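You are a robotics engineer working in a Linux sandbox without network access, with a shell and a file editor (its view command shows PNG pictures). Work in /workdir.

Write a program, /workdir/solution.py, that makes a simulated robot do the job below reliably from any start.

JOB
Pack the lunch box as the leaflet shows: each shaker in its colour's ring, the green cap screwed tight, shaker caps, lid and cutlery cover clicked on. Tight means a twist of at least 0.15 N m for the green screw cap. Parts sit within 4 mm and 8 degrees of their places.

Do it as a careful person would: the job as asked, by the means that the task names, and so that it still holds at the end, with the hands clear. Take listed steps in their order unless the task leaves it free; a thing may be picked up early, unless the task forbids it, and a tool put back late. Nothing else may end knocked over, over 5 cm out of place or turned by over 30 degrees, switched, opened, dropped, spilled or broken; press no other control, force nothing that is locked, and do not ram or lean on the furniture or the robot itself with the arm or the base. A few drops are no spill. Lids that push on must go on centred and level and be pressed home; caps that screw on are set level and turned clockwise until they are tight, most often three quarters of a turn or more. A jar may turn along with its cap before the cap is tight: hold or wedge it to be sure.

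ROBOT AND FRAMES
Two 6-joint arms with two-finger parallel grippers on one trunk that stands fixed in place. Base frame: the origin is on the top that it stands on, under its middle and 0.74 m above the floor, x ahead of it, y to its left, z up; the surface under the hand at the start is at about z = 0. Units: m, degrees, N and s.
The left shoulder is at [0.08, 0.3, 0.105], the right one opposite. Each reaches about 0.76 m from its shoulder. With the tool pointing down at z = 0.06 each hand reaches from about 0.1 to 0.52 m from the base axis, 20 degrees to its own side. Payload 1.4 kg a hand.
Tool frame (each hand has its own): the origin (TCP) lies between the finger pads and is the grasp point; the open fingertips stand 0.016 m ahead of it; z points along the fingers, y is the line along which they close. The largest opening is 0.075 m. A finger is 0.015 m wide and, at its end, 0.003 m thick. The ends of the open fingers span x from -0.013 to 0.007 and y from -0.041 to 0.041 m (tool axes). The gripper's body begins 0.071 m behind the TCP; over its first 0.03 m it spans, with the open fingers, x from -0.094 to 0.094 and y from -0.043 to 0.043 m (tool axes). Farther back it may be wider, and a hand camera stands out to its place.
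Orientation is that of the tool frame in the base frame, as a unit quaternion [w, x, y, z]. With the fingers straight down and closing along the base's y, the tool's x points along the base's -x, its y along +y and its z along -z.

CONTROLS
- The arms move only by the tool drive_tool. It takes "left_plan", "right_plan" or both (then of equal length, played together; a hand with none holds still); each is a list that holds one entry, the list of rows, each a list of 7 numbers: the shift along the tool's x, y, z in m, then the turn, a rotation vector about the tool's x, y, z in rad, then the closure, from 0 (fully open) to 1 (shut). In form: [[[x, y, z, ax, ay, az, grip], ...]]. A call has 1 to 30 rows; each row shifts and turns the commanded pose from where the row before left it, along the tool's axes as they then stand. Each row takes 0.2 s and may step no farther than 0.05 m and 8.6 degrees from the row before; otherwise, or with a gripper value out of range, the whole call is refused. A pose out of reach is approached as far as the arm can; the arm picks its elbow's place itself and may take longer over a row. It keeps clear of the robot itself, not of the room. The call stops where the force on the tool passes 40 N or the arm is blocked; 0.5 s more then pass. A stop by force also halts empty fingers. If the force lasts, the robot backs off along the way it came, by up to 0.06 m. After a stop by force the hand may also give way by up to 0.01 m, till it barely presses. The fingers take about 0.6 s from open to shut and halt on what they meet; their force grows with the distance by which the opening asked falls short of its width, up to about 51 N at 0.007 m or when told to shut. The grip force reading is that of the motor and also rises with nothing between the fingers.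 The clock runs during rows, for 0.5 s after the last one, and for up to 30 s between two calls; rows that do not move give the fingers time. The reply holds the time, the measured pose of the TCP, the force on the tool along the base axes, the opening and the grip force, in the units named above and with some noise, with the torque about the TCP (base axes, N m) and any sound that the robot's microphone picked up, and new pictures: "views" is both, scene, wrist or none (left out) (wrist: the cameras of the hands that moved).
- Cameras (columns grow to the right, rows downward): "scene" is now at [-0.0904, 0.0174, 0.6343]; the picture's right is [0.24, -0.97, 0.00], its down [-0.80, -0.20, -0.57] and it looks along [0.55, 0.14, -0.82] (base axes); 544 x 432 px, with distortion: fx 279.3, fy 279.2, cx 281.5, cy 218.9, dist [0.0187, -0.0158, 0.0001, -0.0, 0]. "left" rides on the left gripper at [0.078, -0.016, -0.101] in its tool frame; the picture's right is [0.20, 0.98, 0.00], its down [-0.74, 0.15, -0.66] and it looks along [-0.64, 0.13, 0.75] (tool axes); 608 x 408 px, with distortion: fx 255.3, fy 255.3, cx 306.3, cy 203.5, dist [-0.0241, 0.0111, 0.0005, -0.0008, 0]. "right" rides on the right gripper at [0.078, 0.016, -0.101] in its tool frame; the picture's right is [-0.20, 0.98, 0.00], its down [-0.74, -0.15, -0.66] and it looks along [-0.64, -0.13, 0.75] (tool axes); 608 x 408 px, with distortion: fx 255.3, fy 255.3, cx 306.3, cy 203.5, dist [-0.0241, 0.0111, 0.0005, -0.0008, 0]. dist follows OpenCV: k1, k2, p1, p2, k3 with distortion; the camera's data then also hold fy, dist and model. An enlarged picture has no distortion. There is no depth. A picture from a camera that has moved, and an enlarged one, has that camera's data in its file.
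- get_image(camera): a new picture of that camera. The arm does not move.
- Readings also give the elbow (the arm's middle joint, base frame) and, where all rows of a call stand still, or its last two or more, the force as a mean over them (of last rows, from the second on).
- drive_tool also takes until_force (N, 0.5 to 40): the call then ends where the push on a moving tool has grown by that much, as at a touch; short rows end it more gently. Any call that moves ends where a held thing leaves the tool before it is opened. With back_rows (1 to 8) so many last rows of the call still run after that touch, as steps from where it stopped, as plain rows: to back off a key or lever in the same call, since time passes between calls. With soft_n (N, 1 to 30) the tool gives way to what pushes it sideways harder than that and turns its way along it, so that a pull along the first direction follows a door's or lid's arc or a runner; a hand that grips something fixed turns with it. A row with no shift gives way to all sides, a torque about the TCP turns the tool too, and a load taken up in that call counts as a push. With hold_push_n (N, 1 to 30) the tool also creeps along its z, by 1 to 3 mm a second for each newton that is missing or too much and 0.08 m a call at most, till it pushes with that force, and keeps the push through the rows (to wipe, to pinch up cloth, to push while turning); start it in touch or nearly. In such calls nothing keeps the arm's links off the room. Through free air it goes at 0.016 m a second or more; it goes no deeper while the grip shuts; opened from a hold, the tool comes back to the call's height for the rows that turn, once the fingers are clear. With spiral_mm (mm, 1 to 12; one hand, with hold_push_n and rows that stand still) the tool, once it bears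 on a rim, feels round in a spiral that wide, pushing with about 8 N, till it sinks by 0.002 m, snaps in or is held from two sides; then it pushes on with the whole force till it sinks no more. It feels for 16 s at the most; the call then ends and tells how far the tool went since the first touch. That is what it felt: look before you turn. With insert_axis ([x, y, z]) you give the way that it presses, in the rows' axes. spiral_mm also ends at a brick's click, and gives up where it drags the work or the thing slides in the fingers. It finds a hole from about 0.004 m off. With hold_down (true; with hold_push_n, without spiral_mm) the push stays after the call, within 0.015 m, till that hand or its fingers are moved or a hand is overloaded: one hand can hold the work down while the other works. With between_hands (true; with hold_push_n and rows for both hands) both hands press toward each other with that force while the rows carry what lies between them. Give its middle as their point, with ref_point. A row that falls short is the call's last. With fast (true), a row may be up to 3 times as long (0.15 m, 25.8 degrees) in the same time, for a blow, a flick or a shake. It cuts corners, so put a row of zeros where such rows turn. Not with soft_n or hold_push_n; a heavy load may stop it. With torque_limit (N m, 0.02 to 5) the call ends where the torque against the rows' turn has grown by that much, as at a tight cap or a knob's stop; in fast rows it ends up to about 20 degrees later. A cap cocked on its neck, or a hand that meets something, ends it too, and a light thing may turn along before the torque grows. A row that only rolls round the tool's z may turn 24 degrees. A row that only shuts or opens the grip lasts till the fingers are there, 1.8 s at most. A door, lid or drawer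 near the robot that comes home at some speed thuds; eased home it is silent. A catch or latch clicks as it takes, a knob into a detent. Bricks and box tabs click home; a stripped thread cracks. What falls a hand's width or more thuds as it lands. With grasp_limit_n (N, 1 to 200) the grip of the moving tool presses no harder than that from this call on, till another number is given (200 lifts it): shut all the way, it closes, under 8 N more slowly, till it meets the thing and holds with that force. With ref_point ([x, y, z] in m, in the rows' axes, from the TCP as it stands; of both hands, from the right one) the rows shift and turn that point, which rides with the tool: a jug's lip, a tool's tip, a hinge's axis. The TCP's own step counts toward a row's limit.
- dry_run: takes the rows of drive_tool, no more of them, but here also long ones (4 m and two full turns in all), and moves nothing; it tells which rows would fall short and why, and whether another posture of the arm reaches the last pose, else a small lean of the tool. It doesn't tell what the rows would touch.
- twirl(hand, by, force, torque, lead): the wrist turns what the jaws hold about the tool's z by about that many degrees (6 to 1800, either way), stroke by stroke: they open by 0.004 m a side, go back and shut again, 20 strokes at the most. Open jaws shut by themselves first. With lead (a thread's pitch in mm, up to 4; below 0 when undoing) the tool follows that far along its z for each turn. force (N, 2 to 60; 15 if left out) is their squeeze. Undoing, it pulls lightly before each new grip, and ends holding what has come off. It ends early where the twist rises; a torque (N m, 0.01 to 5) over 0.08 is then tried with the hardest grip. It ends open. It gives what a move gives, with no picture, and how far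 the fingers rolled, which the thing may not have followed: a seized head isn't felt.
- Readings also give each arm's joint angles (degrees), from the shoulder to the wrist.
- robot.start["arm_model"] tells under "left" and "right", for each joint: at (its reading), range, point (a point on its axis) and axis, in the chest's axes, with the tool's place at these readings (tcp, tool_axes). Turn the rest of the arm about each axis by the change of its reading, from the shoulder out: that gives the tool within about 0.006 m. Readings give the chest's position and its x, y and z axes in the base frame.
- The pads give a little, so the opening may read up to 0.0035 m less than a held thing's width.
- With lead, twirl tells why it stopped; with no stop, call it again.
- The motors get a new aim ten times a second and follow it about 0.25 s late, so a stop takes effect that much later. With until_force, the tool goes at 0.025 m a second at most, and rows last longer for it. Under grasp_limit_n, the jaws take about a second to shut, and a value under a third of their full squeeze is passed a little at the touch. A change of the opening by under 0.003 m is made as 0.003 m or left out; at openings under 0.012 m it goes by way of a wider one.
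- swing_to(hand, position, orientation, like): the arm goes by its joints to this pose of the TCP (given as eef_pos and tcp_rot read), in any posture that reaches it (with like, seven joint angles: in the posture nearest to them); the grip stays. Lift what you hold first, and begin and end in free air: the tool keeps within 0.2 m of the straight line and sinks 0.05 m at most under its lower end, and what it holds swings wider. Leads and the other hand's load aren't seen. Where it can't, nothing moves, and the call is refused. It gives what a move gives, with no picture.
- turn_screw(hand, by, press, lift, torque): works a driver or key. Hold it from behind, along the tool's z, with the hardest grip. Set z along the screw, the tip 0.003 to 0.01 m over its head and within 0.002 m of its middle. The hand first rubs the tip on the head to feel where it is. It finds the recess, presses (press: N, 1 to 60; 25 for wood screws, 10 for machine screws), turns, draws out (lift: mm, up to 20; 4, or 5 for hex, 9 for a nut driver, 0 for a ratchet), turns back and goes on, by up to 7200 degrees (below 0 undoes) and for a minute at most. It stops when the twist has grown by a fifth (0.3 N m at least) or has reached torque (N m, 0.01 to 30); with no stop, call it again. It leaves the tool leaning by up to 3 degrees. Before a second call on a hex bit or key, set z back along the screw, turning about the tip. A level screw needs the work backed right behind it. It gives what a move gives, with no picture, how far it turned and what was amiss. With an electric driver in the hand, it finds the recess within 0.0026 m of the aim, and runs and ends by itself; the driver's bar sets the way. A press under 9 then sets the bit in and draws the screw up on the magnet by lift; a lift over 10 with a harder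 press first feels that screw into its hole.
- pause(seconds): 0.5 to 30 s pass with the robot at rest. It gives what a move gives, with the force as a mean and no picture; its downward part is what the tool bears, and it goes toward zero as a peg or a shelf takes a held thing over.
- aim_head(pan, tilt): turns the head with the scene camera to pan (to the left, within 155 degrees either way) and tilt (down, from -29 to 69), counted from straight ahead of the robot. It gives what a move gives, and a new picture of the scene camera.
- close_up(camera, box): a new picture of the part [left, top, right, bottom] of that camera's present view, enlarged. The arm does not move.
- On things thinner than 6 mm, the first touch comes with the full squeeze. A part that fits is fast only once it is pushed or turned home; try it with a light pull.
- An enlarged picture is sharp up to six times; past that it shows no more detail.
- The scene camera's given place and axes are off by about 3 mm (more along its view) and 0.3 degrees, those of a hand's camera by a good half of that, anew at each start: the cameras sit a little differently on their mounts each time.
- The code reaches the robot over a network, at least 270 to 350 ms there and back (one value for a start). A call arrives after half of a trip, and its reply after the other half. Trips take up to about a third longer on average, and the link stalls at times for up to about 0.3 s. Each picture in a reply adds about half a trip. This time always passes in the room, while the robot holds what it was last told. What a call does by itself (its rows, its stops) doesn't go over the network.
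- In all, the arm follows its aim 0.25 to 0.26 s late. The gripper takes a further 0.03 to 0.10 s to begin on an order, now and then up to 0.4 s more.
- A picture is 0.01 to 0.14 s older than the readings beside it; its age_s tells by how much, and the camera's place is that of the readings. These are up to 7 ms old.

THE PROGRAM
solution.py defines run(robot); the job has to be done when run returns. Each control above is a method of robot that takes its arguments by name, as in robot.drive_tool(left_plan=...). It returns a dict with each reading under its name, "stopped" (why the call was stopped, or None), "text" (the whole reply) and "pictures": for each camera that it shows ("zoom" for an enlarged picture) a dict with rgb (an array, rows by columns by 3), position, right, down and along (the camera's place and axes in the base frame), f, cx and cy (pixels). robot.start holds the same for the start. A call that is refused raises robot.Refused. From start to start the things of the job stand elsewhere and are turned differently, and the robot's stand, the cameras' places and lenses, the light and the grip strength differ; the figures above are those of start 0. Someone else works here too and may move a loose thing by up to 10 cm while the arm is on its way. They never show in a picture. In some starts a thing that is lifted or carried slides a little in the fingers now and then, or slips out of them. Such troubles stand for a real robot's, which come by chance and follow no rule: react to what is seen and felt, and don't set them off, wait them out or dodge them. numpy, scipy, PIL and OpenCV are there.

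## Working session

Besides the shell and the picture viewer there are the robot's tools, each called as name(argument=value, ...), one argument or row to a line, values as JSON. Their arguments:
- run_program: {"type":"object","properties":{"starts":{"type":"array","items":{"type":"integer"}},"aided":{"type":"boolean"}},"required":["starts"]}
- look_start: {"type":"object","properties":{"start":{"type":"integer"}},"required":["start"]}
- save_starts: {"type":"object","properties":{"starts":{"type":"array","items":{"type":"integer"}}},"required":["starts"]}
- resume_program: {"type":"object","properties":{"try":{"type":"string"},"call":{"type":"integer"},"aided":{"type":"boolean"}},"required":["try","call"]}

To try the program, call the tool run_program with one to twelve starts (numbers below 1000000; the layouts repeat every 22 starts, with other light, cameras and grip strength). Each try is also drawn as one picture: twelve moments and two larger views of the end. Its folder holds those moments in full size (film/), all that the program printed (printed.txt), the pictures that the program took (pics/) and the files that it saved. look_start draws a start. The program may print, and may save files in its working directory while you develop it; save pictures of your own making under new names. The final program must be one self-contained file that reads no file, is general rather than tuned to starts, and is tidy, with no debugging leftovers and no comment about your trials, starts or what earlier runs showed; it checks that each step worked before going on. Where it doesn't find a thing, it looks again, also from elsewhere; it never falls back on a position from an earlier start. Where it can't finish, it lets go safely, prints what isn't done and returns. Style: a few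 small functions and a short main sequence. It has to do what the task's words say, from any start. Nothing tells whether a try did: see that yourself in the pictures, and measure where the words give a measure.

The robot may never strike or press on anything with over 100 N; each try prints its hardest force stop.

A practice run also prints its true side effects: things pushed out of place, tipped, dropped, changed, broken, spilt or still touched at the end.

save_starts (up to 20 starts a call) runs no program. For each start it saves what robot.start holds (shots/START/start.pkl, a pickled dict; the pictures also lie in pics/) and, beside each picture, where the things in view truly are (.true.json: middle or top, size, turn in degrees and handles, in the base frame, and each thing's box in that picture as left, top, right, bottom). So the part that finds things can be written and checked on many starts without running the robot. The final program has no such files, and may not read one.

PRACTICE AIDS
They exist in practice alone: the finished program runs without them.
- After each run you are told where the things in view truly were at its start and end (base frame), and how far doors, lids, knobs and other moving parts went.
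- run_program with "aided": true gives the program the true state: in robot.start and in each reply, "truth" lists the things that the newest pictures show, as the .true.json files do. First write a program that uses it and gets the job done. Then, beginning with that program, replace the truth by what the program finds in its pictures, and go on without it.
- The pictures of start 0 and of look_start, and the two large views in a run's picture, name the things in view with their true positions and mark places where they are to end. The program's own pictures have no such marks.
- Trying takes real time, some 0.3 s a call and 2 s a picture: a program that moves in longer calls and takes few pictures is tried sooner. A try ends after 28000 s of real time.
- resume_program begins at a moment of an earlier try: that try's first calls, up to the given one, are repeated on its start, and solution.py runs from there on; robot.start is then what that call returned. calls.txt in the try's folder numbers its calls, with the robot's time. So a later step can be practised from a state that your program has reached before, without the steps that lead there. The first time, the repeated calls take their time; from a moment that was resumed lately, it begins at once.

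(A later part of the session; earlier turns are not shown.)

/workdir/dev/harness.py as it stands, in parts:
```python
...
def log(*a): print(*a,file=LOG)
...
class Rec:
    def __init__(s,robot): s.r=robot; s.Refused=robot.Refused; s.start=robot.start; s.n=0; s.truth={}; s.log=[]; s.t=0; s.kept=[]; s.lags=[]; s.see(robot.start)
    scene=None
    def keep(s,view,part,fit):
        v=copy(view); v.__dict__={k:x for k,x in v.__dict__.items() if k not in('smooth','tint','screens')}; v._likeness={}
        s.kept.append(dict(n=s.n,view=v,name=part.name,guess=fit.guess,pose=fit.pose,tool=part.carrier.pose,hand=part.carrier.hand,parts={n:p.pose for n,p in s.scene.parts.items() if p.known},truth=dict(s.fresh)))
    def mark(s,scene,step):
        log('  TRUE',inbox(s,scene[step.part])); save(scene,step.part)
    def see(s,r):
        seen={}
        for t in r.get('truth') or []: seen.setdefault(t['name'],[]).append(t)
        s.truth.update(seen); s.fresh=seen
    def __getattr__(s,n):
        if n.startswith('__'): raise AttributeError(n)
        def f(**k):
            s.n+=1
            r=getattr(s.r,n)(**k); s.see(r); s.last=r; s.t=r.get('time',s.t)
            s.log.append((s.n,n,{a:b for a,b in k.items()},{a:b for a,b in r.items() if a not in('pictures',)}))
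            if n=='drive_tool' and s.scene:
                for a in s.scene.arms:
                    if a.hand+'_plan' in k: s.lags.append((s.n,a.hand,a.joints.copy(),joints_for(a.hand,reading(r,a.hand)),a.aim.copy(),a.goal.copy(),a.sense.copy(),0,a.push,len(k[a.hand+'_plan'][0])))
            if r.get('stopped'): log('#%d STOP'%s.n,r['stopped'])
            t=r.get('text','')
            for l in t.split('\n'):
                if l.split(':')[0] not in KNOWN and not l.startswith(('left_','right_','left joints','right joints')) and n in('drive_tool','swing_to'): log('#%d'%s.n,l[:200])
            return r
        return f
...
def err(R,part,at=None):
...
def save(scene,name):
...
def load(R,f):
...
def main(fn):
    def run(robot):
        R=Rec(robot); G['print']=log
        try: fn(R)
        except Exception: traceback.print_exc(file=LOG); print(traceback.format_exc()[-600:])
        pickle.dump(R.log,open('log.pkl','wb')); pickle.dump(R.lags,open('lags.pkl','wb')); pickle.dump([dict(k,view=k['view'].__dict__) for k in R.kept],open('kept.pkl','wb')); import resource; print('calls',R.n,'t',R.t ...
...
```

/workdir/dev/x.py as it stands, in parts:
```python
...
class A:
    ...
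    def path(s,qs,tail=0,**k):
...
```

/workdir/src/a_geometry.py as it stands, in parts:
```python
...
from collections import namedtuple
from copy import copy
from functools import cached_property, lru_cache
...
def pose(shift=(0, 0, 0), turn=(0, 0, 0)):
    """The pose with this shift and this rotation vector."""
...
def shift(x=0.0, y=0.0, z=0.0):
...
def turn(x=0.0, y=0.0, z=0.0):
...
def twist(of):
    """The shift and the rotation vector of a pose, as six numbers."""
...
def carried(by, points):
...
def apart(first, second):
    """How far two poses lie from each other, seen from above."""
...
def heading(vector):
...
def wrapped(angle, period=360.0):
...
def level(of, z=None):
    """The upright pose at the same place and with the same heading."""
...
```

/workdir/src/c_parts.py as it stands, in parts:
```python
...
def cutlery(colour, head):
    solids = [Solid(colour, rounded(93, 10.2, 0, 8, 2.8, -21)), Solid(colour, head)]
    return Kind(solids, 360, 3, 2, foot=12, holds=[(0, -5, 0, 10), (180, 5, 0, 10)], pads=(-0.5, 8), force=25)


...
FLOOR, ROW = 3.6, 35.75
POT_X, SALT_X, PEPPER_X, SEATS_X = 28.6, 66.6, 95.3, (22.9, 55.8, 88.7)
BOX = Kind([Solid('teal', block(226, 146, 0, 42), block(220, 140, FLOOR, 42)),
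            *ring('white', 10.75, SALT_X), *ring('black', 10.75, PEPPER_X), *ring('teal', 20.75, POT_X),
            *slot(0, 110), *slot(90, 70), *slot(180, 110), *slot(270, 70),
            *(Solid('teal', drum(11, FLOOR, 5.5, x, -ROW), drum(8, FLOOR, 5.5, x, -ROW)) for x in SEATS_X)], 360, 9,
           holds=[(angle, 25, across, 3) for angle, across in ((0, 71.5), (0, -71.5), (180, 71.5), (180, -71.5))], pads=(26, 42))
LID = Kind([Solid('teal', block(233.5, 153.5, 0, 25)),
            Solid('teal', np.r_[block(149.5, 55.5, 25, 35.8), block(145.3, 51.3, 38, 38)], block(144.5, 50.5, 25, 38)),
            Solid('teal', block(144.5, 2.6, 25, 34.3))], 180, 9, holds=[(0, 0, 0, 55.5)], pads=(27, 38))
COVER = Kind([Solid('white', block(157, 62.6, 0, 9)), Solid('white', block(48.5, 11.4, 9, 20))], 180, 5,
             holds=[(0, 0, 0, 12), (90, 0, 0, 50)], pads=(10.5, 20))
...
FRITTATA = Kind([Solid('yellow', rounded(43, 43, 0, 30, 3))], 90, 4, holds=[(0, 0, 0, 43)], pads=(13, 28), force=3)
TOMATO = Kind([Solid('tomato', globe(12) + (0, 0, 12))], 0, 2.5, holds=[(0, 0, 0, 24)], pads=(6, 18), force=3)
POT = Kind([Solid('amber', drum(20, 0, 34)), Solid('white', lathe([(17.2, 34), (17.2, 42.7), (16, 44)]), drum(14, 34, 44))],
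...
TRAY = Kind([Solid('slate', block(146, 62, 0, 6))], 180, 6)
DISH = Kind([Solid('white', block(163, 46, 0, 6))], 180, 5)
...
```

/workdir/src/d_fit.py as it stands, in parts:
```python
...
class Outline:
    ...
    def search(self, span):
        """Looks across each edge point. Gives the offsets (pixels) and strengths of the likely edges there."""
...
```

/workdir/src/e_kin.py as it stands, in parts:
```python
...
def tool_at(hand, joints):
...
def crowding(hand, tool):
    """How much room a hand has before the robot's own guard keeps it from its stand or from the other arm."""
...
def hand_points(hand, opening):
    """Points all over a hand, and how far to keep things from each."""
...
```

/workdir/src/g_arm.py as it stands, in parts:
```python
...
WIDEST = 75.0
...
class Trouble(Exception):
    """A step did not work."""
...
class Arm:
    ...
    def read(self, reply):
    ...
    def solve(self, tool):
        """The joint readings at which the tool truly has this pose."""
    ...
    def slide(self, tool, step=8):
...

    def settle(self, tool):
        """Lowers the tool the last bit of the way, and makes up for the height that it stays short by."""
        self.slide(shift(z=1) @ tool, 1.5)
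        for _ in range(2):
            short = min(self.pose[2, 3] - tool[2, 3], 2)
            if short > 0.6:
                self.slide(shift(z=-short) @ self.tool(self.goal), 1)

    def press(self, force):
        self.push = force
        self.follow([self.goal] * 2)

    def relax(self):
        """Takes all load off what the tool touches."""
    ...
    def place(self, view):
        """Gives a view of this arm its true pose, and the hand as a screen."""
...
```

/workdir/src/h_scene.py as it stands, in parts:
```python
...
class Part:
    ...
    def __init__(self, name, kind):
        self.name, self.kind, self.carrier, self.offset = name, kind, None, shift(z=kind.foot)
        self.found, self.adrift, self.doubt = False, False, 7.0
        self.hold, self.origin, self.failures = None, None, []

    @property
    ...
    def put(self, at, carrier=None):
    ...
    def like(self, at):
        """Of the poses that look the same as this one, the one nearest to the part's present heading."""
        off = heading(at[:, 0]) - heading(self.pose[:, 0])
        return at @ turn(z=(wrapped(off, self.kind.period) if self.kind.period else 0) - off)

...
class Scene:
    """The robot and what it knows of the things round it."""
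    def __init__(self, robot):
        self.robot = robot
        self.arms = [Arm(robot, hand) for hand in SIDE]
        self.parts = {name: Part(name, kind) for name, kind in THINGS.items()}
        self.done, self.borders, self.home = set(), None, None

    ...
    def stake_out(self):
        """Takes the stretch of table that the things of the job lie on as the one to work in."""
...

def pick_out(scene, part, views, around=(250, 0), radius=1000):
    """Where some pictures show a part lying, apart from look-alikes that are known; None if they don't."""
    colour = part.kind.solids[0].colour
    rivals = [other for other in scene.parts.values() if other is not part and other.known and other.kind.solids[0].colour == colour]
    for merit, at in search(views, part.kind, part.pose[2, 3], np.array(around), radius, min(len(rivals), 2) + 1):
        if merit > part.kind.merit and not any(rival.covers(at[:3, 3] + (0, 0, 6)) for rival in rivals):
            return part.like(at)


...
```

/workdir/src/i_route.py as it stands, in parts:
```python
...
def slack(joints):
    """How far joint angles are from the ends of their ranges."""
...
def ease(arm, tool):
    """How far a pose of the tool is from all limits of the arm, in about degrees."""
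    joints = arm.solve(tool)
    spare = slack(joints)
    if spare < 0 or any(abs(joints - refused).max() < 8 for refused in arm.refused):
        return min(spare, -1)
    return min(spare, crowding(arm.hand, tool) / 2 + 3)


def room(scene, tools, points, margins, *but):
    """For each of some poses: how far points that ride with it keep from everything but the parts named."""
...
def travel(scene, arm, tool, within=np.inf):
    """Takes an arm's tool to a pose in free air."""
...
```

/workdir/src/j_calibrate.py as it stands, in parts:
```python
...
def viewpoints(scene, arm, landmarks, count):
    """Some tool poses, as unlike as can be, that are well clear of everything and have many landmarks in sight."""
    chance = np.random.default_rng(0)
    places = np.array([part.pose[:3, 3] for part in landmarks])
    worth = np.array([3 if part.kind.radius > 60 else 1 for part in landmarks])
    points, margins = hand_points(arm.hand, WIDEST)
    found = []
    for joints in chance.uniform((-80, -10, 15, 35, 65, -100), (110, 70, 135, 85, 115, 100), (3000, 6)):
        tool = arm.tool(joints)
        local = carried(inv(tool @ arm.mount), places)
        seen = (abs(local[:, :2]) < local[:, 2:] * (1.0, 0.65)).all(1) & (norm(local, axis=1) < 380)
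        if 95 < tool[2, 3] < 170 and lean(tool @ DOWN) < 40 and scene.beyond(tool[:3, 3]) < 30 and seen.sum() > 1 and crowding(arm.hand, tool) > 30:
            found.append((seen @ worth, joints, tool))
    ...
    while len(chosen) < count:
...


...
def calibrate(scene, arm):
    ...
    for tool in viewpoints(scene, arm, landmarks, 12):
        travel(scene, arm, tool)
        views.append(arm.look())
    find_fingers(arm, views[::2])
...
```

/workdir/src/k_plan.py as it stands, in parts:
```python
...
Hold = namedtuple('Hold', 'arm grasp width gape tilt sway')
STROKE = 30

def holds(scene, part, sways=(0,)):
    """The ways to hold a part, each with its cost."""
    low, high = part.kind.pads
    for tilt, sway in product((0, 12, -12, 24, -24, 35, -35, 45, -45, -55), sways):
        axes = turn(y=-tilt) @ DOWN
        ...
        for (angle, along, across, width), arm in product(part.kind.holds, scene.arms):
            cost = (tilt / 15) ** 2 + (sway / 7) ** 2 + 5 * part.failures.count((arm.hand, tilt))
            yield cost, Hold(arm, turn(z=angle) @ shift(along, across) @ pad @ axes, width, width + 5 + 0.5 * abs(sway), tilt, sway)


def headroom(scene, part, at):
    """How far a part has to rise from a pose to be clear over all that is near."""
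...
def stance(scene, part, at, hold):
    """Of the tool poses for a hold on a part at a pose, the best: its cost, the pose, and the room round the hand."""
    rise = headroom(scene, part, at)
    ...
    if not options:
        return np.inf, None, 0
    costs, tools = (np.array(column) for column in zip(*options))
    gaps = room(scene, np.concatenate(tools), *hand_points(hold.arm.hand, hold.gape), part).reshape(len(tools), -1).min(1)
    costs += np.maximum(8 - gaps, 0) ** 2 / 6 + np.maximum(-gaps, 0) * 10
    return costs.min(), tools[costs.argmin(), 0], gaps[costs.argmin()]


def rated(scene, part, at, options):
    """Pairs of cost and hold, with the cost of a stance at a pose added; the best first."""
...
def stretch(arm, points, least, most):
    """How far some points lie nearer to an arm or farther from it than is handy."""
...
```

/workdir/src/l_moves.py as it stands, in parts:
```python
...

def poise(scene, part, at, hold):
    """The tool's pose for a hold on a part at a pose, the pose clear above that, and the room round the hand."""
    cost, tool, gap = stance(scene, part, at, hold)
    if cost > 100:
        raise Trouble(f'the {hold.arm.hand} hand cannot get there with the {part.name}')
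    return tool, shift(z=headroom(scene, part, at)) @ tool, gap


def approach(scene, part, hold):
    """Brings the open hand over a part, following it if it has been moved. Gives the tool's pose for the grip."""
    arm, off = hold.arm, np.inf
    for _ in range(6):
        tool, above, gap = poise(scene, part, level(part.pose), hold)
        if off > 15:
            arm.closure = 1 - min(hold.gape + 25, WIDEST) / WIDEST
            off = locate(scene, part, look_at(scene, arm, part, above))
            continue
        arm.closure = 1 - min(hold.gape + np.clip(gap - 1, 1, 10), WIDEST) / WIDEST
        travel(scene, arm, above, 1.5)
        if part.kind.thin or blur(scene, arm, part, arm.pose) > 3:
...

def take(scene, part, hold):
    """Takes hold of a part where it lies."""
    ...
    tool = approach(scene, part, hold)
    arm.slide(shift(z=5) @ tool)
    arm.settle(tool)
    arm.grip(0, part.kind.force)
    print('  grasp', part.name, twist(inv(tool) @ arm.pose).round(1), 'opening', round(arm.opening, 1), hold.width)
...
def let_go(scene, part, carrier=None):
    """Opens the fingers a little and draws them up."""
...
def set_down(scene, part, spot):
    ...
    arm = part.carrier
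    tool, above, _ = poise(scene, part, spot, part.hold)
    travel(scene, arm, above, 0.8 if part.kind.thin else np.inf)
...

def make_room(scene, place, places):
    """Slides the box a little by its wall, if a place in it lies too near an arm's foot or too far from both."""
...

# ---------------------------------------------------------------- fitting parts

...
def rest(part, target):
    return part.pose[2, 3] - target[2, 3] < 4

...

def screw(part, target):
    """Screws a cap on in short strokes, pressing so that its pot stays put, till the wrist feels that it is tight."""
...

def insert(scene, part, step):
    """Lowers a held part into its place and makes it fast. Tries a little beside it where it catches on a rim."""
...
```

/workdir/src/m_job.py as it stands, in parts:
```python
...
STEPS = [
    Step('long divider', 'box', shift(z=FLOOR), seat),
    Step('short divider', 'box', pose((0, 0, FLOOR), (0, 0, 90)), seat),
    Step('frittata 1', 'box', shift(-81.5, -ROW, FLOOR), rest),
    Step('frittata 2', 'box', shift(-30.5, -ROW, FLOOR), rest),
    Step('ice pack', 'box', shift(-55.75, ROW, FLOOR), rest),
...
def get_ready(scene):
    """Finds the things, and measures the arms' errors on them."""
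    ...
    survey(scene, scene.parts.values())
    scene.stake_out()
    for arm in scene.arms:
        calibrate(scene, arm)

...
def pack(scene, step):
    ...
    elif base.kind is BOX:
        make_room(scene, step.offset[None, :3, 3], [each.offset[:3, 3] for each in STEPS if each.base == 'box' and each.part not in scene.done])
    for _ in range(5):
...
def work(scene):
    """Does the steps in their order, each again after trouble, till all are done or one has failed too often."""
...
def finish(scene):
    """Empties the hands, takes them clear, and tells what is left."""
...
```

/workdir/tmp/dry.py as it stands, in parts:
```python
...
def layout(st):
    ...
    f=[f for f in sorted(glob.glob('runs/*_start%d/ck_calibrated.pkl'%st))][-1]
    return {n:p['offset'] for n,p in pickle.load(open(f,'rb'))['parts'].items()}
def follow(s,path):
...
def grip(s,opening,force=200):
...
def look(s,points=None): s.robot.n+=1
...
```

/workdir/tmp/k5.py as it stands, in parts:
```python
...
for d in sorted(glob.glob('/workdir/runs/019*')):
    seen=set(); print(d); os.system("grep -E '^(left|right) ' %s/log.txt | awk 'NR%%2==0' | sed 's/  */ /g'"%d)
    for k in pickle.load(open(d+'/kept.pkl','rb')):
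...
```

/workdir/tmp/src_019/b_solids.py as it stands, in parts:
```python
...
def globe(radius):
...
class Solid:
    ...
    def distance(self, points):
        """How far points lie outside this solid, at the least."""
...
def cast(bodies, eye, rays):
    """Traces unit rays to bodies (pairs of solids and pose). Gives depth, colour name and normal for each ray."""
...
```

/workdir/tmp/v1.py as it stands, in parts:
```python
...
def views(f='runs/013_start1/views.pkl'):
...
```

```bash
cd /workdir; cat > tmp/st.py <<'EOF'
import sys,os; sys.path.insert(0,'/workdir/dev'); os.chdir('/workdir/tmp')
from harness import *
scene=load(None,'/workdir/runs/020_start4/ck_pot.pkl'); part=scene['black cap']; print(part.pose[:3,3],[a.errors[:3] for a in scene.arms])
for cost,hold in holds(scene,part,(0,14,-14)):
    at=level(part.pose); best=[]
    for spin in range(0,360,15):
        tool=at@turn(z=spin)@hold.grasp; j=hold.arm.solve(tool)
        if slack(j)>0:
            P,M=hand_points(hold.arm.hand,hold.gape); W=carried(tool,P)
            g=min([((s.distance(carried(inv(a),W))-M).min().round(1),n) for n,(S,a) in [(n,p.body) for n,p in scene.parts.items() if p.known and p is not part]+[('stand',(STAND,np.eye(4)))] for s in S]+[((W[:,2]-M+8).min().round(1),'table')])
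            up=hold.arm.solve(shift(z=30)@tool)
            best.append((min(crowding(hold.arm.hand,tool_at(hold.arm.hand,j)),g[0],slack(j),slack(up)),spin,round(crowding(hold.arm.hand,tool_at(hold.arm.hand,j))),g,j.round()))
    if best: print(hold.arm.hand,hold.tilt,hold.sway,*max(best,key=lambda b:b[0])[1:])
EOF
python3 tmp/st.py | sed 's/np.float64//'; cat tmp/self2.py | head -40
```

```text
[ 130.72 -219.03    0.  ] [array([ 7.35,  1.98, -5.45]), array([11.91,  4.28, -3.18])]
left 0 0 30 -103 ((-33.0), 'stand') [ 79.  68.  23.  87.  89. 107.]
right 0 0 0 -22 ((9.0), 'table') [ 37. -29. 151.  57.  90.  41.]
left 0 14 165 -120 ((4.2), 'table') [  86.   44.   70.   51.   85. -110.]
right 0 14 15 -23 ((-23.2), 'stand') [ 23. -32. 153.  55.  76.  12.]
left 0 -14 15 -98 ((4.2), 'table') [79. 46. 65. 52. 90. 92.]
right 0 -14 345 -19 ((4.2), 'table') [ 43. -17. 146.  61.  98.  63.]
right 12 0 15 -32 ((8.8), 'table') [ 50. -42. 154.  56.  97.  38.]
left 12 14 165 -116 ((4.0), 'table') [  82.   49.   60.   62.   73. -115.]
right 12 14 90 -30 ((4.0), 'table') [ 40. -27. 149.  59.  73. -45.]
left 12 -14 0 -107 ((4.0), 'table') [82. 47. 63. 52. 99. 81.]
right 12 -14 315 -27 ((4.0), 'table') [ 47. -21. 147.  66. 102.  96.]
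left -12 0 30 -91 ((-16.7), 'stand') [ 75.  58.  45.  72.  78. 104.]
right -12 0 0 -13 ((7.1), 'box') [ 29. -16. 147.  58.  84.  33.]
left -12 14 165 -122 ((3.8), 'table') [  90.   42.   77.   43.   98. -106.]
right -12 14 0 -19 ((-5.2), 'stand') [ 16. -20. 150.  56.  74.  17.]
left -12 -14 30 -87 ((-1.1), 'stand') [ 76.  42.  76.  43.  82. 105.]
right -12 -14 345 -11 ((-1.7), 'box') [ 33.  -8. 143.  62.  90.  54.]
left 24 0 210 -127 ((-0.9), 'stand') [ 80.  61.  36.  73.  67. -70.]
right 24 0 45 -44 ((-33.7), 'stand') [ 56. -61. 159.  56.  95.  14.]
left 24 14 180 -113 ((3.9), 'table') [  79.   50.   58.   61.   63. -103.]
right 24 14 90 -31 ((3.9), 'table') [ 26. -34. 153.  61.  63. -58.]
left 24 -14 315 -111 ((3.9), 'table') [81. 41. 75. 35. 93. 37.]
right 24 -14 315 -33 ((3.9), 'table') [ 62. -17. 145.  70. 109. 111.]
left -24 0 30 -81 ((-8.1), 'box') [ 71.  55.  55.  63.  66. 101.]
right -24 0 15 -6 ((-5.3), 'box') [ 33.   1. 140.  61.  83.  20.]
left -24 14 45 -79 ((-6.1), 'box') [ 71.  60.  48.  72.  62. 117.]
right -24 14 0 -10 ((-0.1), 'box') [ 14.  -4. 145.  58.  72.  12.]
left -24 -14 30 -77 ((-8.4), 'box') [ 72.  42.  81.  36.  69. 101.]
right -24 -14 345 -5 ((-4.2), 'box') [ 25.   2. 140.  63.  85.  46.]
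left 35 0 225 -114 ((-6.6), 'box') [ 77.  46.  66.  46.  61. -54.]
right 35 0 135 -44 ((8.5), 'table') [  18.  -29.  152.   72.   60. -117.]
left 35 14 180 -105 ((-10.1), 'long divider') [  75.   56.   49.   70.   52. -109.]
right 35 14 135 -30 ((3.8), 'table') [  26.  -14.  146.   72.   63. -107.]
left 35 -14 285 -106 ((3.8), 'table') [79. 36. 87. 19. 81. 10.]
right 35 -14 330 -44 ((3.8), 'table') [ 80. -14. 146.  72. 118. 116.]
left -35 0 30 -73 ((-14.8), 'tomato 3') [69. 55. 62. 56. 55. 99.]
right -35 0 345 -8 ((-9.2), 'box') [ 13.   7. 141.  62.  75.  27.]
left -35 14 45 -71 ((-16.0), 'tomato 2') [ 68.  54.  64.  57.  52. 118.]
right -35 14 0 -4 ((-6.4), 'tomato 3') [ 14.   9. 140.  62.  71.   8.]
left -35 -14 45 -70 ((-12.7), 'box') [ 71.  36.  98.  15.  64. 117.]
right -35 -14 345 -2 ((-6.3), 'box') [ 20.  12. 137.  65.  81.  40.]
left 45 0 225 -102 ((-24.2), 'short divider') [ 74.  42.  77.  33.  52. -53.]
right 45 0 105 -57 ((-4.7), 'stand') [  -7.  -34.  158.   75.   50. -115.]
left 45 14 195 -96 ((-16.6), 'long divider') [ 73.  48.  66.  52.  44. -94.]
right 45 14 120 -34 ((3.7), 'table') [   8.  -12.  149.   73.   55. -113.]
left 45 -14 255 -97 ((-0.1), 'box') [ 74.  37.  89.  15.  59. -15.]
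right 45 -14 0 -66 ((3.7), 'table') [106. -19. 152.  71. 130. 113.]
left -45 0 30 -69 ((-13.7), 'box') [67. 56. 66. 50. 45. 98.]
right -45 0 0 2 ((-13.4), 'box') [ 20.  21. 134.  67.  76.  19.]
left -45 14 30 -70 ((-13.7), 'box') [66. 70. 39. 77. 43. 98.]
right -45 14 0 -1 ((-11.7), 'table') [ 15.  21. 135.  65.  70.   5.]
left -45 -14 45 -66 ((-15.4), 'tomato 2') [ 69.  38. 102.   5.  54. 118.]
right -45 -14 0 3 ((-11.7), 'table') [ 26.  24. 131.  69.  82.  32.]
left -55 0 30 -66 ((-21.4), 'table') [65. 57. 69. 44. 35. 98.]
right -55 0 15 3 ((-21.4), 'table') [ 29.  33. 126.  73.  79.  12.]
left -55 14 30 -67 ((-30.3), 'table') [65. 68. 49. 68. 33. 98.]
right -55 14 0 1 ((-30.3), 'table') [ 16.  31. 131.  70.  70.   2.]
left -55 -14 30 -65 ((-30.3), 'table') [65. 51. 83. 23. 36. 98.]
right -55 -14 0 3 ((-30.3), 'table') [ 23.  33. 128.  73.  79.  29.]
exec(open('tmp/self.py').read().split("r=np.hypot")[0])
B=np.array(B); keep=T[:,1,3]>60; T=T[keep]; B=B[keep]
cA=lambda T,p: T[:,:3,:3]@p+T[:,:3,3]
def gap(p):
    out=[]
    for q in p[3:].reshape(-1,5):
        P=cA(T,q[:3])-(60,300,0)
        out.append(np.sqrt(P[:,0]**2+P[:,1]**2+np.maximum(P[:,2]-p[0],0)**2)-q[3])
        out.append(np.sqrt(P[:,0]**2+np.maximum(abs(P[:,1])-p[1],0)**2+np.maximum(P[:,2]-p[2],0)**2)-q[4])
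    return np.array(out).T
rng=np.random.default_rng(0)
for K in (2,3):
    best=None
    for t in range(14):
        p0=np.r_[rng.uniform(40,150),65,20,np.ravel([np.r_[rng.uniform((-100,-50,-130),(90,50,10)),90,70] for k in range(K)])]
        f=least_squares(lambda p:np.r_[gap(p).min(1),(p-p0)/40],p0,loss='soft_l1',f_scale=5,max_nfev=40)
        if best is None or f.cost<best.cost: best=f
    g=gap(best.x); print(K,best.x[:3].round(),best.x[3:].reshape(-1,5).round().tolist(),np.bincount(g.argmin(1)),np.percentile(g.min(1),[0,5,25,50,75,95,100]).round())
for i in np.argsort(-g.min(1))[:5]: print(g[i].min().round(),B[i].round())
```

```bash
cd /workdir; cp -r src tmp/src_020; python3 - <<'EOF'
def sub(f,a,b,n=1):
    s=open('src/'+f).read(); assert s.count(a)>=1,(f,a); open('src/'+f,'w').write(s.replace(a,b) if n==0 else s.replace(a,b,n))
def between(f,a,b,new):
    s=open('src/'+f).read(); i=s.index(a); j=s.index(b,i) if b else len(s); open('src/'+f,'w').write(s[:i]+new+s[j:])
sub('c_parts.py','globe(12) + (0, 0, 12)','globe(12.3) + (0, 0, 12)')
sub('c_parts.py','pads=(-0.5, 8)','pads=(1, 8)')
between('g_arm.py','    def settle','    def press','''    def settle(self, tool):
        """Lowers the tool onto a pose, making up for the height that it is off by."""
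        self.slide(shift(z=5) @ tool)
        for most in (7, 2, 2):
            short = min(self.pose[2, 3] - tool[2, 3] - 0.4, most)
            if short > 0.4:
                self.slide(shift(z=-short) @ self.tool(self.goal), 1.5)

''')
sub('l_moves.py','    arm.slide(shift(z=5) @ tool)\n    arm.settle(tool)\n','    arm.settle(tool)\n',0)
sub('i_route.py','return min(spare, crowding(arm.hand, tool) / 2 + 3)','return min(spare, crowding(arm.hand, tool_at(arm.hand, joints)) / 2 + 1.5)')
sub('h_scene.py','''def pick_out(''','''def ground(scene, part, at):
    """The height of what a part would lie on at this place."""
    flat = [other.body for other in scene.parts.values() if other.known and other.kind in (TRAY, DISH, BOX, LID, COVER)]
    return max(100 - cast(flat, np.r_[at[:2, 3], 100], np.array([[0, 0, -1.0]]))[0][0], 0) if part.kind.radius < 55 else at[2, 3]


def pick_out(''')
sub('h_scene.py','''            return part.like(at)
''','''            sight = views[0].eye - at[:3, 3]
            return part.like(shift(*sight * (ground(scene, part, at) - at[2, 3]) / sight[2]) @ at)
''')
sub('h_scene.py','''        self.hold, self.origin, self.failures = None, None, []
''','''        self.period, self.hold, self.origin, self.failures = kind.period, None, None, []
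''')
sub('h_scene.py','(wrapped(off, self.kind.period) if self.kind.period else 0)','(wrapped(off, self.period) if self.period else 0)')
sub('m_job.py','    scene.stake_out()\n',"    scene.stake_out()\n    scene['box'].period = 180\n")
sub('j_calibrate.py','chance.uniform((-80, -10, 15, 35, 65, -100)','chance.uniform((-80, -10, 25, 35, 65, -100)')
sub('k_plan.py','costs += np.maximum(8 - gaps, 0) ** 2 / 6 + np.maximum(-gaps, 0) * 10','costs += np.maximum(8 - gaps, 0) ** 2 / 6 + np.maximum(1.5 - gaps, 0) ** 2 * 5')
sub('l_moves.py','''        arm.closure = 1 - min(hold.gape + np.clip(gap - 1, 1, 10), WIDEST) / WIDEST
''','''        arm.closure = 1 - widest(scene, part, hold, tool) / WIDEST
''')
sub('l_moves.py','tool, above, gap = poise(','tool, above = poise(')
sub('l_moves.py','tool, above, _ = poise(','tool, above = poise(',0)
between('l_moves.py','def poise','def approach','''def poise(scene, part, at, hold):
    """The tool's pose for a hold on a part at a pose, and the pose clear above that."""
    cost, tool = stance(scene, part, at, hold)
    if cost > 130:
        raise Trouble(f'the {hold.arm.hand} hand cannot get there with the {part.name}')
    return tool, shift(z=headroom(scene, part, at)) @ tool


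def widest(scene, part, hold, tool):
    """The opening that leaves the fingers most play between a part and what is round it."""
    def play(opening):
        gap = room(scene, [tool, shift(z=12) @ tool], *hand_points(hold.arm.hand, opening), part).min()
        return min(gap + 1, (opening - hold.width) / 2) + 0.03 * opening

    return max(np.minimum(hold.gape + np.arange(0, 13, 2), WIDEST), key=play)


''')
sub('k_plan.py','the best: its cost, the pose, and the room round the hand.','the best: its cost and the pose.')
sub('k_plan.py','return np.inf, None, 0','return np.inf, None')
sub('k_plan.py','return costs.min(), tools[costs.argmin(), 0], gaps[costs.argmin()]','return costs.min(), tools[costs.argmin(), 0]')
sub('l_moves.py','return part.pose[2, 3] - target[2, 3] < 4','return part.pose[2, 3] - target[2, 3] < 5.5')
between('l_moves.py','def make_room','# ---------------------------------------------------------------- fitting','''def shove_plan(scene, cost):
    """A hold on the box and a pose to slide it to by that hold, where it costs clearly less than now; or None."""
    box = scene['box']
    inside = [part for part in scene.parts.values() if part.root is box]
    start, takes = level(box.pose, 0), rated(scene, box, level(box.pose, 0), holds(scene, box))
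    moves = np.array(list(product(range(-108, 109, 12), range(-108, 109, 12), range(-100, 101, 10))))
    moves = moves[norm(moves[:, :2], axis=1) < 115]
    costs = cost(np.array([start @ pose((x, y, 0), (0, 0, angle)) for x, y, angle in moves])) + 0.1 * norm(moves, axis=1)
    rim = np.concatenate([np.c_[BOX.solids[0].rim(80)[0], np.full(80, z)] for z in (5, 16)])
    least = min(room(scene, [start], rim, np.zeros(len(rim)), *inside)[0], 8) - 1
    for x, y, angle in moves[np.argsort(costs)[:(costs < 0.7 * cost(start[None])[0]).sum()]]:
        way = np.array([start @ pose((share * x, share * y, 0), (0, 0, share * angle)) for share in np.linspace(1, 0, 9)])
        if all(room(scene, part, rim, np.zeros(len(rim)), *inside).min() > gap for part, gap in ((way[:1], 12), (way, least))):
            for _, hold in takes[:8]:
                tools = way @ hold.grasp
                if min(ease(hold.arm, tool) for tool in [shift(z=35) @ tools[0], *tools]) > 2 and \\
                        room(scene, tools, *hand_points(hold.arm.hand, hold.gape), *inside).min() > 5:
                    return hold, way[0]


def make_room(scene, places):
    """Slides the box by its wall, if places in it lie too near an arm's foot or too far from both."""
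    box = scene['box']

    def awkward(poses):
        points = places @ poses[:, :3, :3].transpose(0, 2, 1) + poses[:, None, :3, 3]
        return np.min([stretch(arm, points, 190, 400) for arm in scene.arms], 0).max(1)

    if awkward(box.pose[None])[0] > 28 and (found := shove_plan(scene, awkward)):
        (hold, end), start = found, box.pose
        print('room', twist(inv(start) @ end).round(), awkward(np.array([start, end])).round(), hold.arm.hand, hold.tilt)
        take(scene, box, hold)
        try:
            if apart(box.pose, start) < 10:
                way = twist(inv(level(box.pose)) @ level(end, box.pose[2, 3] + 0.5))
                hold.arm.follow([hold.arm.solve(level(box.pose) @ pose(share * way[:3], share * way[3:]) @ inv(box.offset))
                                 for share in np.linspace(0, 1, 40)[1:]])
        finally:
            let_go(scene, box)
        box.put(level(box.pose, 0))
        box.doubt = 3


''')
sub('m_job.py',"""make_room(scene, step.offset[None, :3, 3], [each.offset[:3, 3] for each in STEPS if each.base == 'box' and each.part not in scene.done])""",
"""make_room(scene, np.array([each.offset[:3, 3] for each in STEPS if each.base == 'box' and each.part not in scene.done]))""")
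sub('h_scene.py','self.done, self.borders, self.home = set(), None, None','self.done, self.borders = set(), None')
between('l_moves.py','def screw','def insert','''def stroke(part, target, grasp, force):
    """Turns a held cap once under a push, and takes a new grip for the next turn. Gives the torque that it took."""
    arm, torque = part.carrier, 0
    with suppress(Trouble):
        arm.press(force)
        arm.slide(target @ turn(z=-STROKE) @ grasp, 4)
        torque = arm.torque
        print('  turn', force, arm.torque, round(twist(arm.pose @ inv(arm.tool(arm.goal)))[5], 2), twist(inv(target) @ part.pose).round(1), arm.robot.last[arm.hand + '_contact_force'])
    return torque


def screw(part, target):
    """Screws a cap on in short strokes, pressing so that its pot stays put, till the wrist feels that it is tight."""
    arm, torques = part.carrier, [0, 0]
    arm.press(5)
    if part.pose[2, 3] - target[2, 3] > 8:
        return False
    grasp = shift(z=1.5) @ inv(level(part.pose)) @ arm.pose
    for count in range(18):
        torques.append(stroke(part, target, grasp, 26 if torques[-1] > 0.12 or count > 11 else 14))
        if min(torques[-2:]) > 0.13 and torques[-1] > 0.28 or min(torques[-4:]) > 0.2:
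            return True
        arm.relax()
        arm.grip(part.hold.width + 7)
        arm.slide(target @ turn(z=STROKE) @ grasp, 8)
        arm.grip(0, part.kind.force)
    return False


''')
sub('a_geometry.py','from copy import copy','from contextlib import suppress\nfrom copy import copy')
EOF
sed -i "s/if l.split(':')\[0\] not in KNOWN and not l.startswith(('left_'/if l.split(':')[0] not in KNOWN and not l.startswith(('stops so far','stopped in','left_'/" dev/harness.py
sed -i "s/return {n:p\['offset'\] for n,p in pickle.load(open(f,'rb'))\['parts'\].items()}/return {n:p['offset'] for n,p in pickle.load(open(f,'rb'))['parts'].items() if p.get('found',True)}/" tmp/dry.py
(python3 tmp/dry.py 2 3 5 6 > tmp/d1.txt 2>&1 &  python3 tmp/dry.py 12 13 14 16 > tmp/d2.txt 2>&1; wait); cat tmp/d1.txt tmp/d2.txt
```

```text
2 [240. 330. 179.] 20s 410 calls !!room [-48.  -0.  -0.   0.  -0. -90.] [106.   0.] left 0 | longD 1 l0.0 | shortD 1 l0.0 | F1 12 r0.0* | F1 4 l0.0 | F2 5 l0.0 | ice pack 4 l0.0 | T1 1 l0.0 | T2 19 r24.0* | T2 1 l0.0 | T3 2 l0.0 | pepper 4 l0.0 | salt 0 l0.0 | pot 2 l0.0 | black cap 1 l0.0 | white cap 1 l-12.0 | green cap 1 l0.0 | lid 0 l0.0 | spoon 19 l0.0 | fork 19 l0.0 | cover 12 l45.0
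3 [ 213.  467. -167.] 29s 406 calls !!room [-12. -24.   0.  -0.   0. -30.] [60.  0.] left 0 | longD 1 l12.0 | shortD 1 l12.0 | F1 4 l12.0 | F2 4 l0.0 | ice pack 4 l0.0 | T1 2 l0.0 | T2 1 l0.0 | T3 19 l45.0* | T3 1 l0.0 | pepper 11 l35.0 | salt 0 l0.0 | pot 2 l0.0 | black cap 1 l0.0 | white cap 0 l0.0 | green cap 8 l-24.0 | lid 1 l0.0 | spoon 40 l34.86* | spoon 19 l0.0 | fork 25 l-12.0 | cover 9 l45.0
5 [240. 211. 177.] 29s 396 calls !!room [-24.  12.   0.   0.   0.  60.] [85.  0.] left 0 | longD 1 l0.0 | shortD 1 l0.0 | F1 10 l-12.0 | F2 4 l0.0 | ice pack 12 r0.0* | ice pack 4 l0.0 | T1 2 l0.0 | T2 2 l12.0 | T3 2 l0.0 | pepper 2 l0.0 | salt 0 l0.0 | pot 4 r24.0 | black cap 6 r35.0 | white cap 1 r12.0 | green cap 2 l0.0 | lid 0 l0.0 | spoon 18 l0.0 | fork 18 l0.0 | cover 1 l12.0
6 [243. 364. 131.] 20s 394 calls !!room [-12. -36.  -0.   0.  -0. -10.] [46.  0.] left 0 | longD 1 l0.0 | shortD 1 l0.0 | F1 4 l0.0 | F2 10 l24.0 | ice pack 4 l0.0 | T1 18 l45.0 | T2 1 l0.0 | T3 34 l0.0 | pepper 2 l0.0 | salt 10 r-12.0* | salt 0 l0.0 | pot 2 l0.0 | black cap 3 l24.0 | white cap 0 l0.0 | green cap 1 l0.0 | lid 1 l12.0 | spoon 22 l12.0 | fork 19 l12.0 | cover 10 l45.0
12 [245. 378.  -9.] 23s 392 calls !!room [ 24.  24.  -0.  -0.   0. -40.] [76.  0.] left 0 | longD 1 l0.0 | shortD 0 l0.0 | F1 4 l0.0 | F2 4 l0.0 | ice pack 4 l0.0 | T1 1 l0.0 | T2 2 l0.0 | T3 10 l35.0 | pepper 4 l0.0 | salt 0 l0.0 | pot 2 l0.0 | black cap 1 l12.0 | white cap 0 l0.0 | green cap 3 l24.0 | lid 0 l0.0 | spoon 33 l-24.0* | spoon 19 l0.0 | fork 19 l0.0 | cover 1 l12.0
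13 [203. 458. -94.] 23s 403 calls !!room [-48. -36.   0.  -0.   0.  50.] [66.  0.] left 0 | longD 2 l0.0 | shortD 1 l0.0 | F1 4 l12.0 | F2 4 l0.0 | ice pack 18 l24.14* | ice pack 4 l0.0 | T1 1 l0.0 | T2 1 l0.0 | T3 33 l0.0 | pepper 2 l0.0 | salt 0 l0.0 | pot 2 l0.0 | black cap 2 l-12.0 | white cap 0 l0.0 | green cap 1 l0.0 | lid 1 l-12.0 | spoon 22 l24.0 | fork 19 l12.0 !!draw 5.75 [-46.  54.  56.  24.  93. -87.] [476. 805.  55.] [-99. -47.] | cover 10 l45.0
14 [ 248.  390. -170.] 17s 378 calls !!room [-24. -12.   0.   0.   0. -60.] [83.  0.] left 0 | longD 1 l0.0 | shortD 1 l0.0 | F1 8 l-12.0 | F2 5 l12.0 | ice pack 4 l0.0 | T1 1 l0.0 | T2 1 l0.0 | T3 10 l35.0 | pepper 9 l24.0 | salt 0 l0.0 | pot 4 l0.0 | black cap 1 l0.0 | white cap 0 l0.0 | green cap 1 l0.0 | lid 1 l0.0 | spoon 19 l12.0 | fork 19 l12.0 | cover 10 l45.0
16 [209. 519. -90.] 28s 312 calls ?pepper shaker ?salt shaker | longD 0 l0.0 | shortD 1 l0.0 | F1 4 l12.0 | F2 4 l0.0 | ice pack 4 l0.0 | T1 10 l35.0 | T2 1 l0.0 | T3 33 l0.0 | pot 4 l0.0 !!TROUBLE no hand can get at the place of the black cap FAILED !!TROUBLE no hand can get at the place of the white cap FAILED | green cap 15 l-35.0* | green cap 1 l0.0 | lid 3 l24.0 | spoon 22 l24.0 | fork 19 l12.0 !!draw 5.5422188081993875 [-60.  70.  29.  26.  93. -87.] [362. 942.  54.] [ -47. -100.] | cover 10 l45.0
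```

```bash
cd /workdir; cat > dev/ed.py <<'EOF'
def sub(f,a,b,n=1):
    s=open('/workdir/src/'+f).read(); assert s.count(a)>=1,(f,a); open('/workdir/src/'+f,'w').write(s.replace(a,b) if n==0 else s.replace(a,b,n))
def between(f,a,b,new):
    s=open('/workdir/src/'+f).read(); i=s.index(a); j=s.index(b,i) if b else len(s); open('/workdir/src/'+f,'w').write(s[:i]+new+s[j:])
EOF
python3 - <<'EOF'
import sys; sys.path.insert(0,'dev')
from ed import *
sub('k_plan.py','''def holds(scene, part, sways=(0,)):
    """The ways to hold a part, each with its cost."""
    low, high = part.kind.pads
    for tilt, sway in product((0, 12, -12, 24, -24, 35, -35, 45, -45, -55), sways):''','''def holds(scene, part, sways=None):
    """The ways to hold a part, each with its cost. A ball takes any lean, anything else is set askew by a sway."""
    (low, high), ball = part.kind.pads, part.kind is TOMATO
    for tilt, sway in product((0, 12, -12, 24, -24, 35, -35, 45, -45, -55), sways or ((0, 13, -13) if ball else (0,))):''')
sub('k_plan.py','''            cost = (tilt / 15) ** 2 + (sway / 7) ** 2 + 5 * part.failures.count((arm.hand, tilt))
            yield cost, Hold(arm, turn(z=angle) @ shift(along, across) @ pad @ axes, width, width + 5 + 0.5 * abs(sway), tilt, sway)''',
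'''            cost = (tilt / 15) ** 2 + (sway / (15 if ball else 7)) ** 2 + 5 * part.failures.count((arm.hand, tilt))
            gape = width + 5 + (0 if ball else abs(sway) / 2)
            yield cost, Hold(arm, turn(z=angle) @ shift(along, across) @ pad @ axes, width, gape, tilt, sway)''')
sub('j_calibrate.py','''        travel(scene, arm, tool)
        views.append(arm.look())''','''        with suppress(Trouble):
            travel(scene, arm, tool)
            views.append(arm.look())''')
EOF
(python3 tmp/dry.py 6 16 > tmp/d1.txt 2>&1 &  python3 tmp/dry.py 13 14 > tmp/d2.txt 2>&1; wait); cat tmp/d1.txt tmp/d2.txt | grep -o "^[0-9]* \|T[123] [^|]*" | tr -d '\n'
cat > solution.py <<'EOF'
import sys; sys.path.insert(0,'/workdir/dev')
from harness import *
@main
def run(R):
    scene=R.scene=Scene(R)
    get_ready(scene); save(scene,'calibrated')
    R.aim_head(pan=heading(scene['box'].pose[:,3]-HEAD)*.6,tilt=55)
    log('survey',survey_errors(R,scene))
    work(scene); finish(scene)
EOF
cat >> dev/harness.py <<'EOF'
def survey_errors(R,scene):
    E={n:err(R,p) if p.known else 'MISSING' for n,p in scene.parts.items() if p.kind.holds}
    G_=[e for e in E.values() if isinstance(e,np.ndarray)]
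    if not G_: return [n for n,e in E.items() if isinstance(e,str)]
    m=np.median(G_,0)*(1,1,0,0)
    return m[:2],{n:e if isinstance(e,str) else (e-m).round() for n,e in E.items() if isinstance(e,str) or e is not None and abs(e-m).max()>4}
EOF
cat > dev/brief.py <<'EOF'
"""brief.py RUN [pattern]: one compact line a start; steps with nothing matching are shown by name only."""
import sys,re,glob
pat=sys.argv[2] if len(sys.argv)>2 else r'TROUBLE|search|^#(?!\d+ heard: snap)|caught|Error|moved|room|draw|Not done|packed'
for d in sorted(glob.glob('/workdir/runs/%s*'%sys.argv[1])):
    print('=====',d.split('/')[-1],end=' '); head=''; name=''
    for l in open(d+'/log.txt'):
        l=re.sub(r'\s+',' ',l.strip()).replace('[ ','[').replace(' ]',']').replace('. ',' ').replace('.]',']').replace("'",'').replace('array','')
        if l.startswith('---'): name=l[4:l.index('#')].strip(); head='\n '+l[4:]+':'
        elif l.startswith('survey'): print(l[:400],end='')
        elif re.search(pat,l): print(head,(l.replace(' '+name,'') if name else l)[:150],end=';'); head=''
    print()
EOF
```

```text
6 T1 18 l45.0 T2 1 l0.0 T3 11 l0.13 16 T1 7 l0.13 T2 1 l0.0 T3 33 l0.0 13 T1 1 l0.0 T2 1 l0.0 T3 33 l0.0 14 T1 1 l0.0 T2 1 l0.0 T3 10 l35.0 
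```

```bash
cd /workdir; python3 - <<'EOF'
import sys; sys.path.insert(0,'dev')
from ed import *
sub('c_parts.py','(22.9, 55.8, 88.7)','(88.7, 22.9, 55.8)')
sub('c_parts.py','pads=(6, 18)','pads=(7, 18)')
EOF
(python3 tmp/dry.py 6 16 > tmp/d1.txt 2>&1 &  python3 tmp/dry.py 13 14 > tmp/d2.txt 2>&1; wait); cat tmp/d1.txt tmp/d2.txt | grep -o "^[0-9]* \|T[123] [^|]*" | tr -d '\n'
```

```text
6 T1 17 l45.13 T2 1 l0.0 T3 9 l0.13 16 T1 1 l0.0 T2 4 l24.0 T3 15 l0.0 13 T1 1 l0.0 T2 1 l0.0 T3 15 l0.0 14 T1 1 l0.0 T2 1 l0.0 T3 8 l35.0 
```

```bash
cd /workdir; python3 - <<'EOF'
s=open('dev/harness.py').read()
s=s.replace("            s.n+=1\n","            s.n+=1\n            if s.n>s.cap: raise KeyboardInterrupt('cap')\n").replace("    scene=None\n","    scene=None; cap=800\n").replace("except Exception: traceback","except BaseException: traceback")
open('dev/harness.py','w').write(s)
EOF
```

```text
(no output)
```

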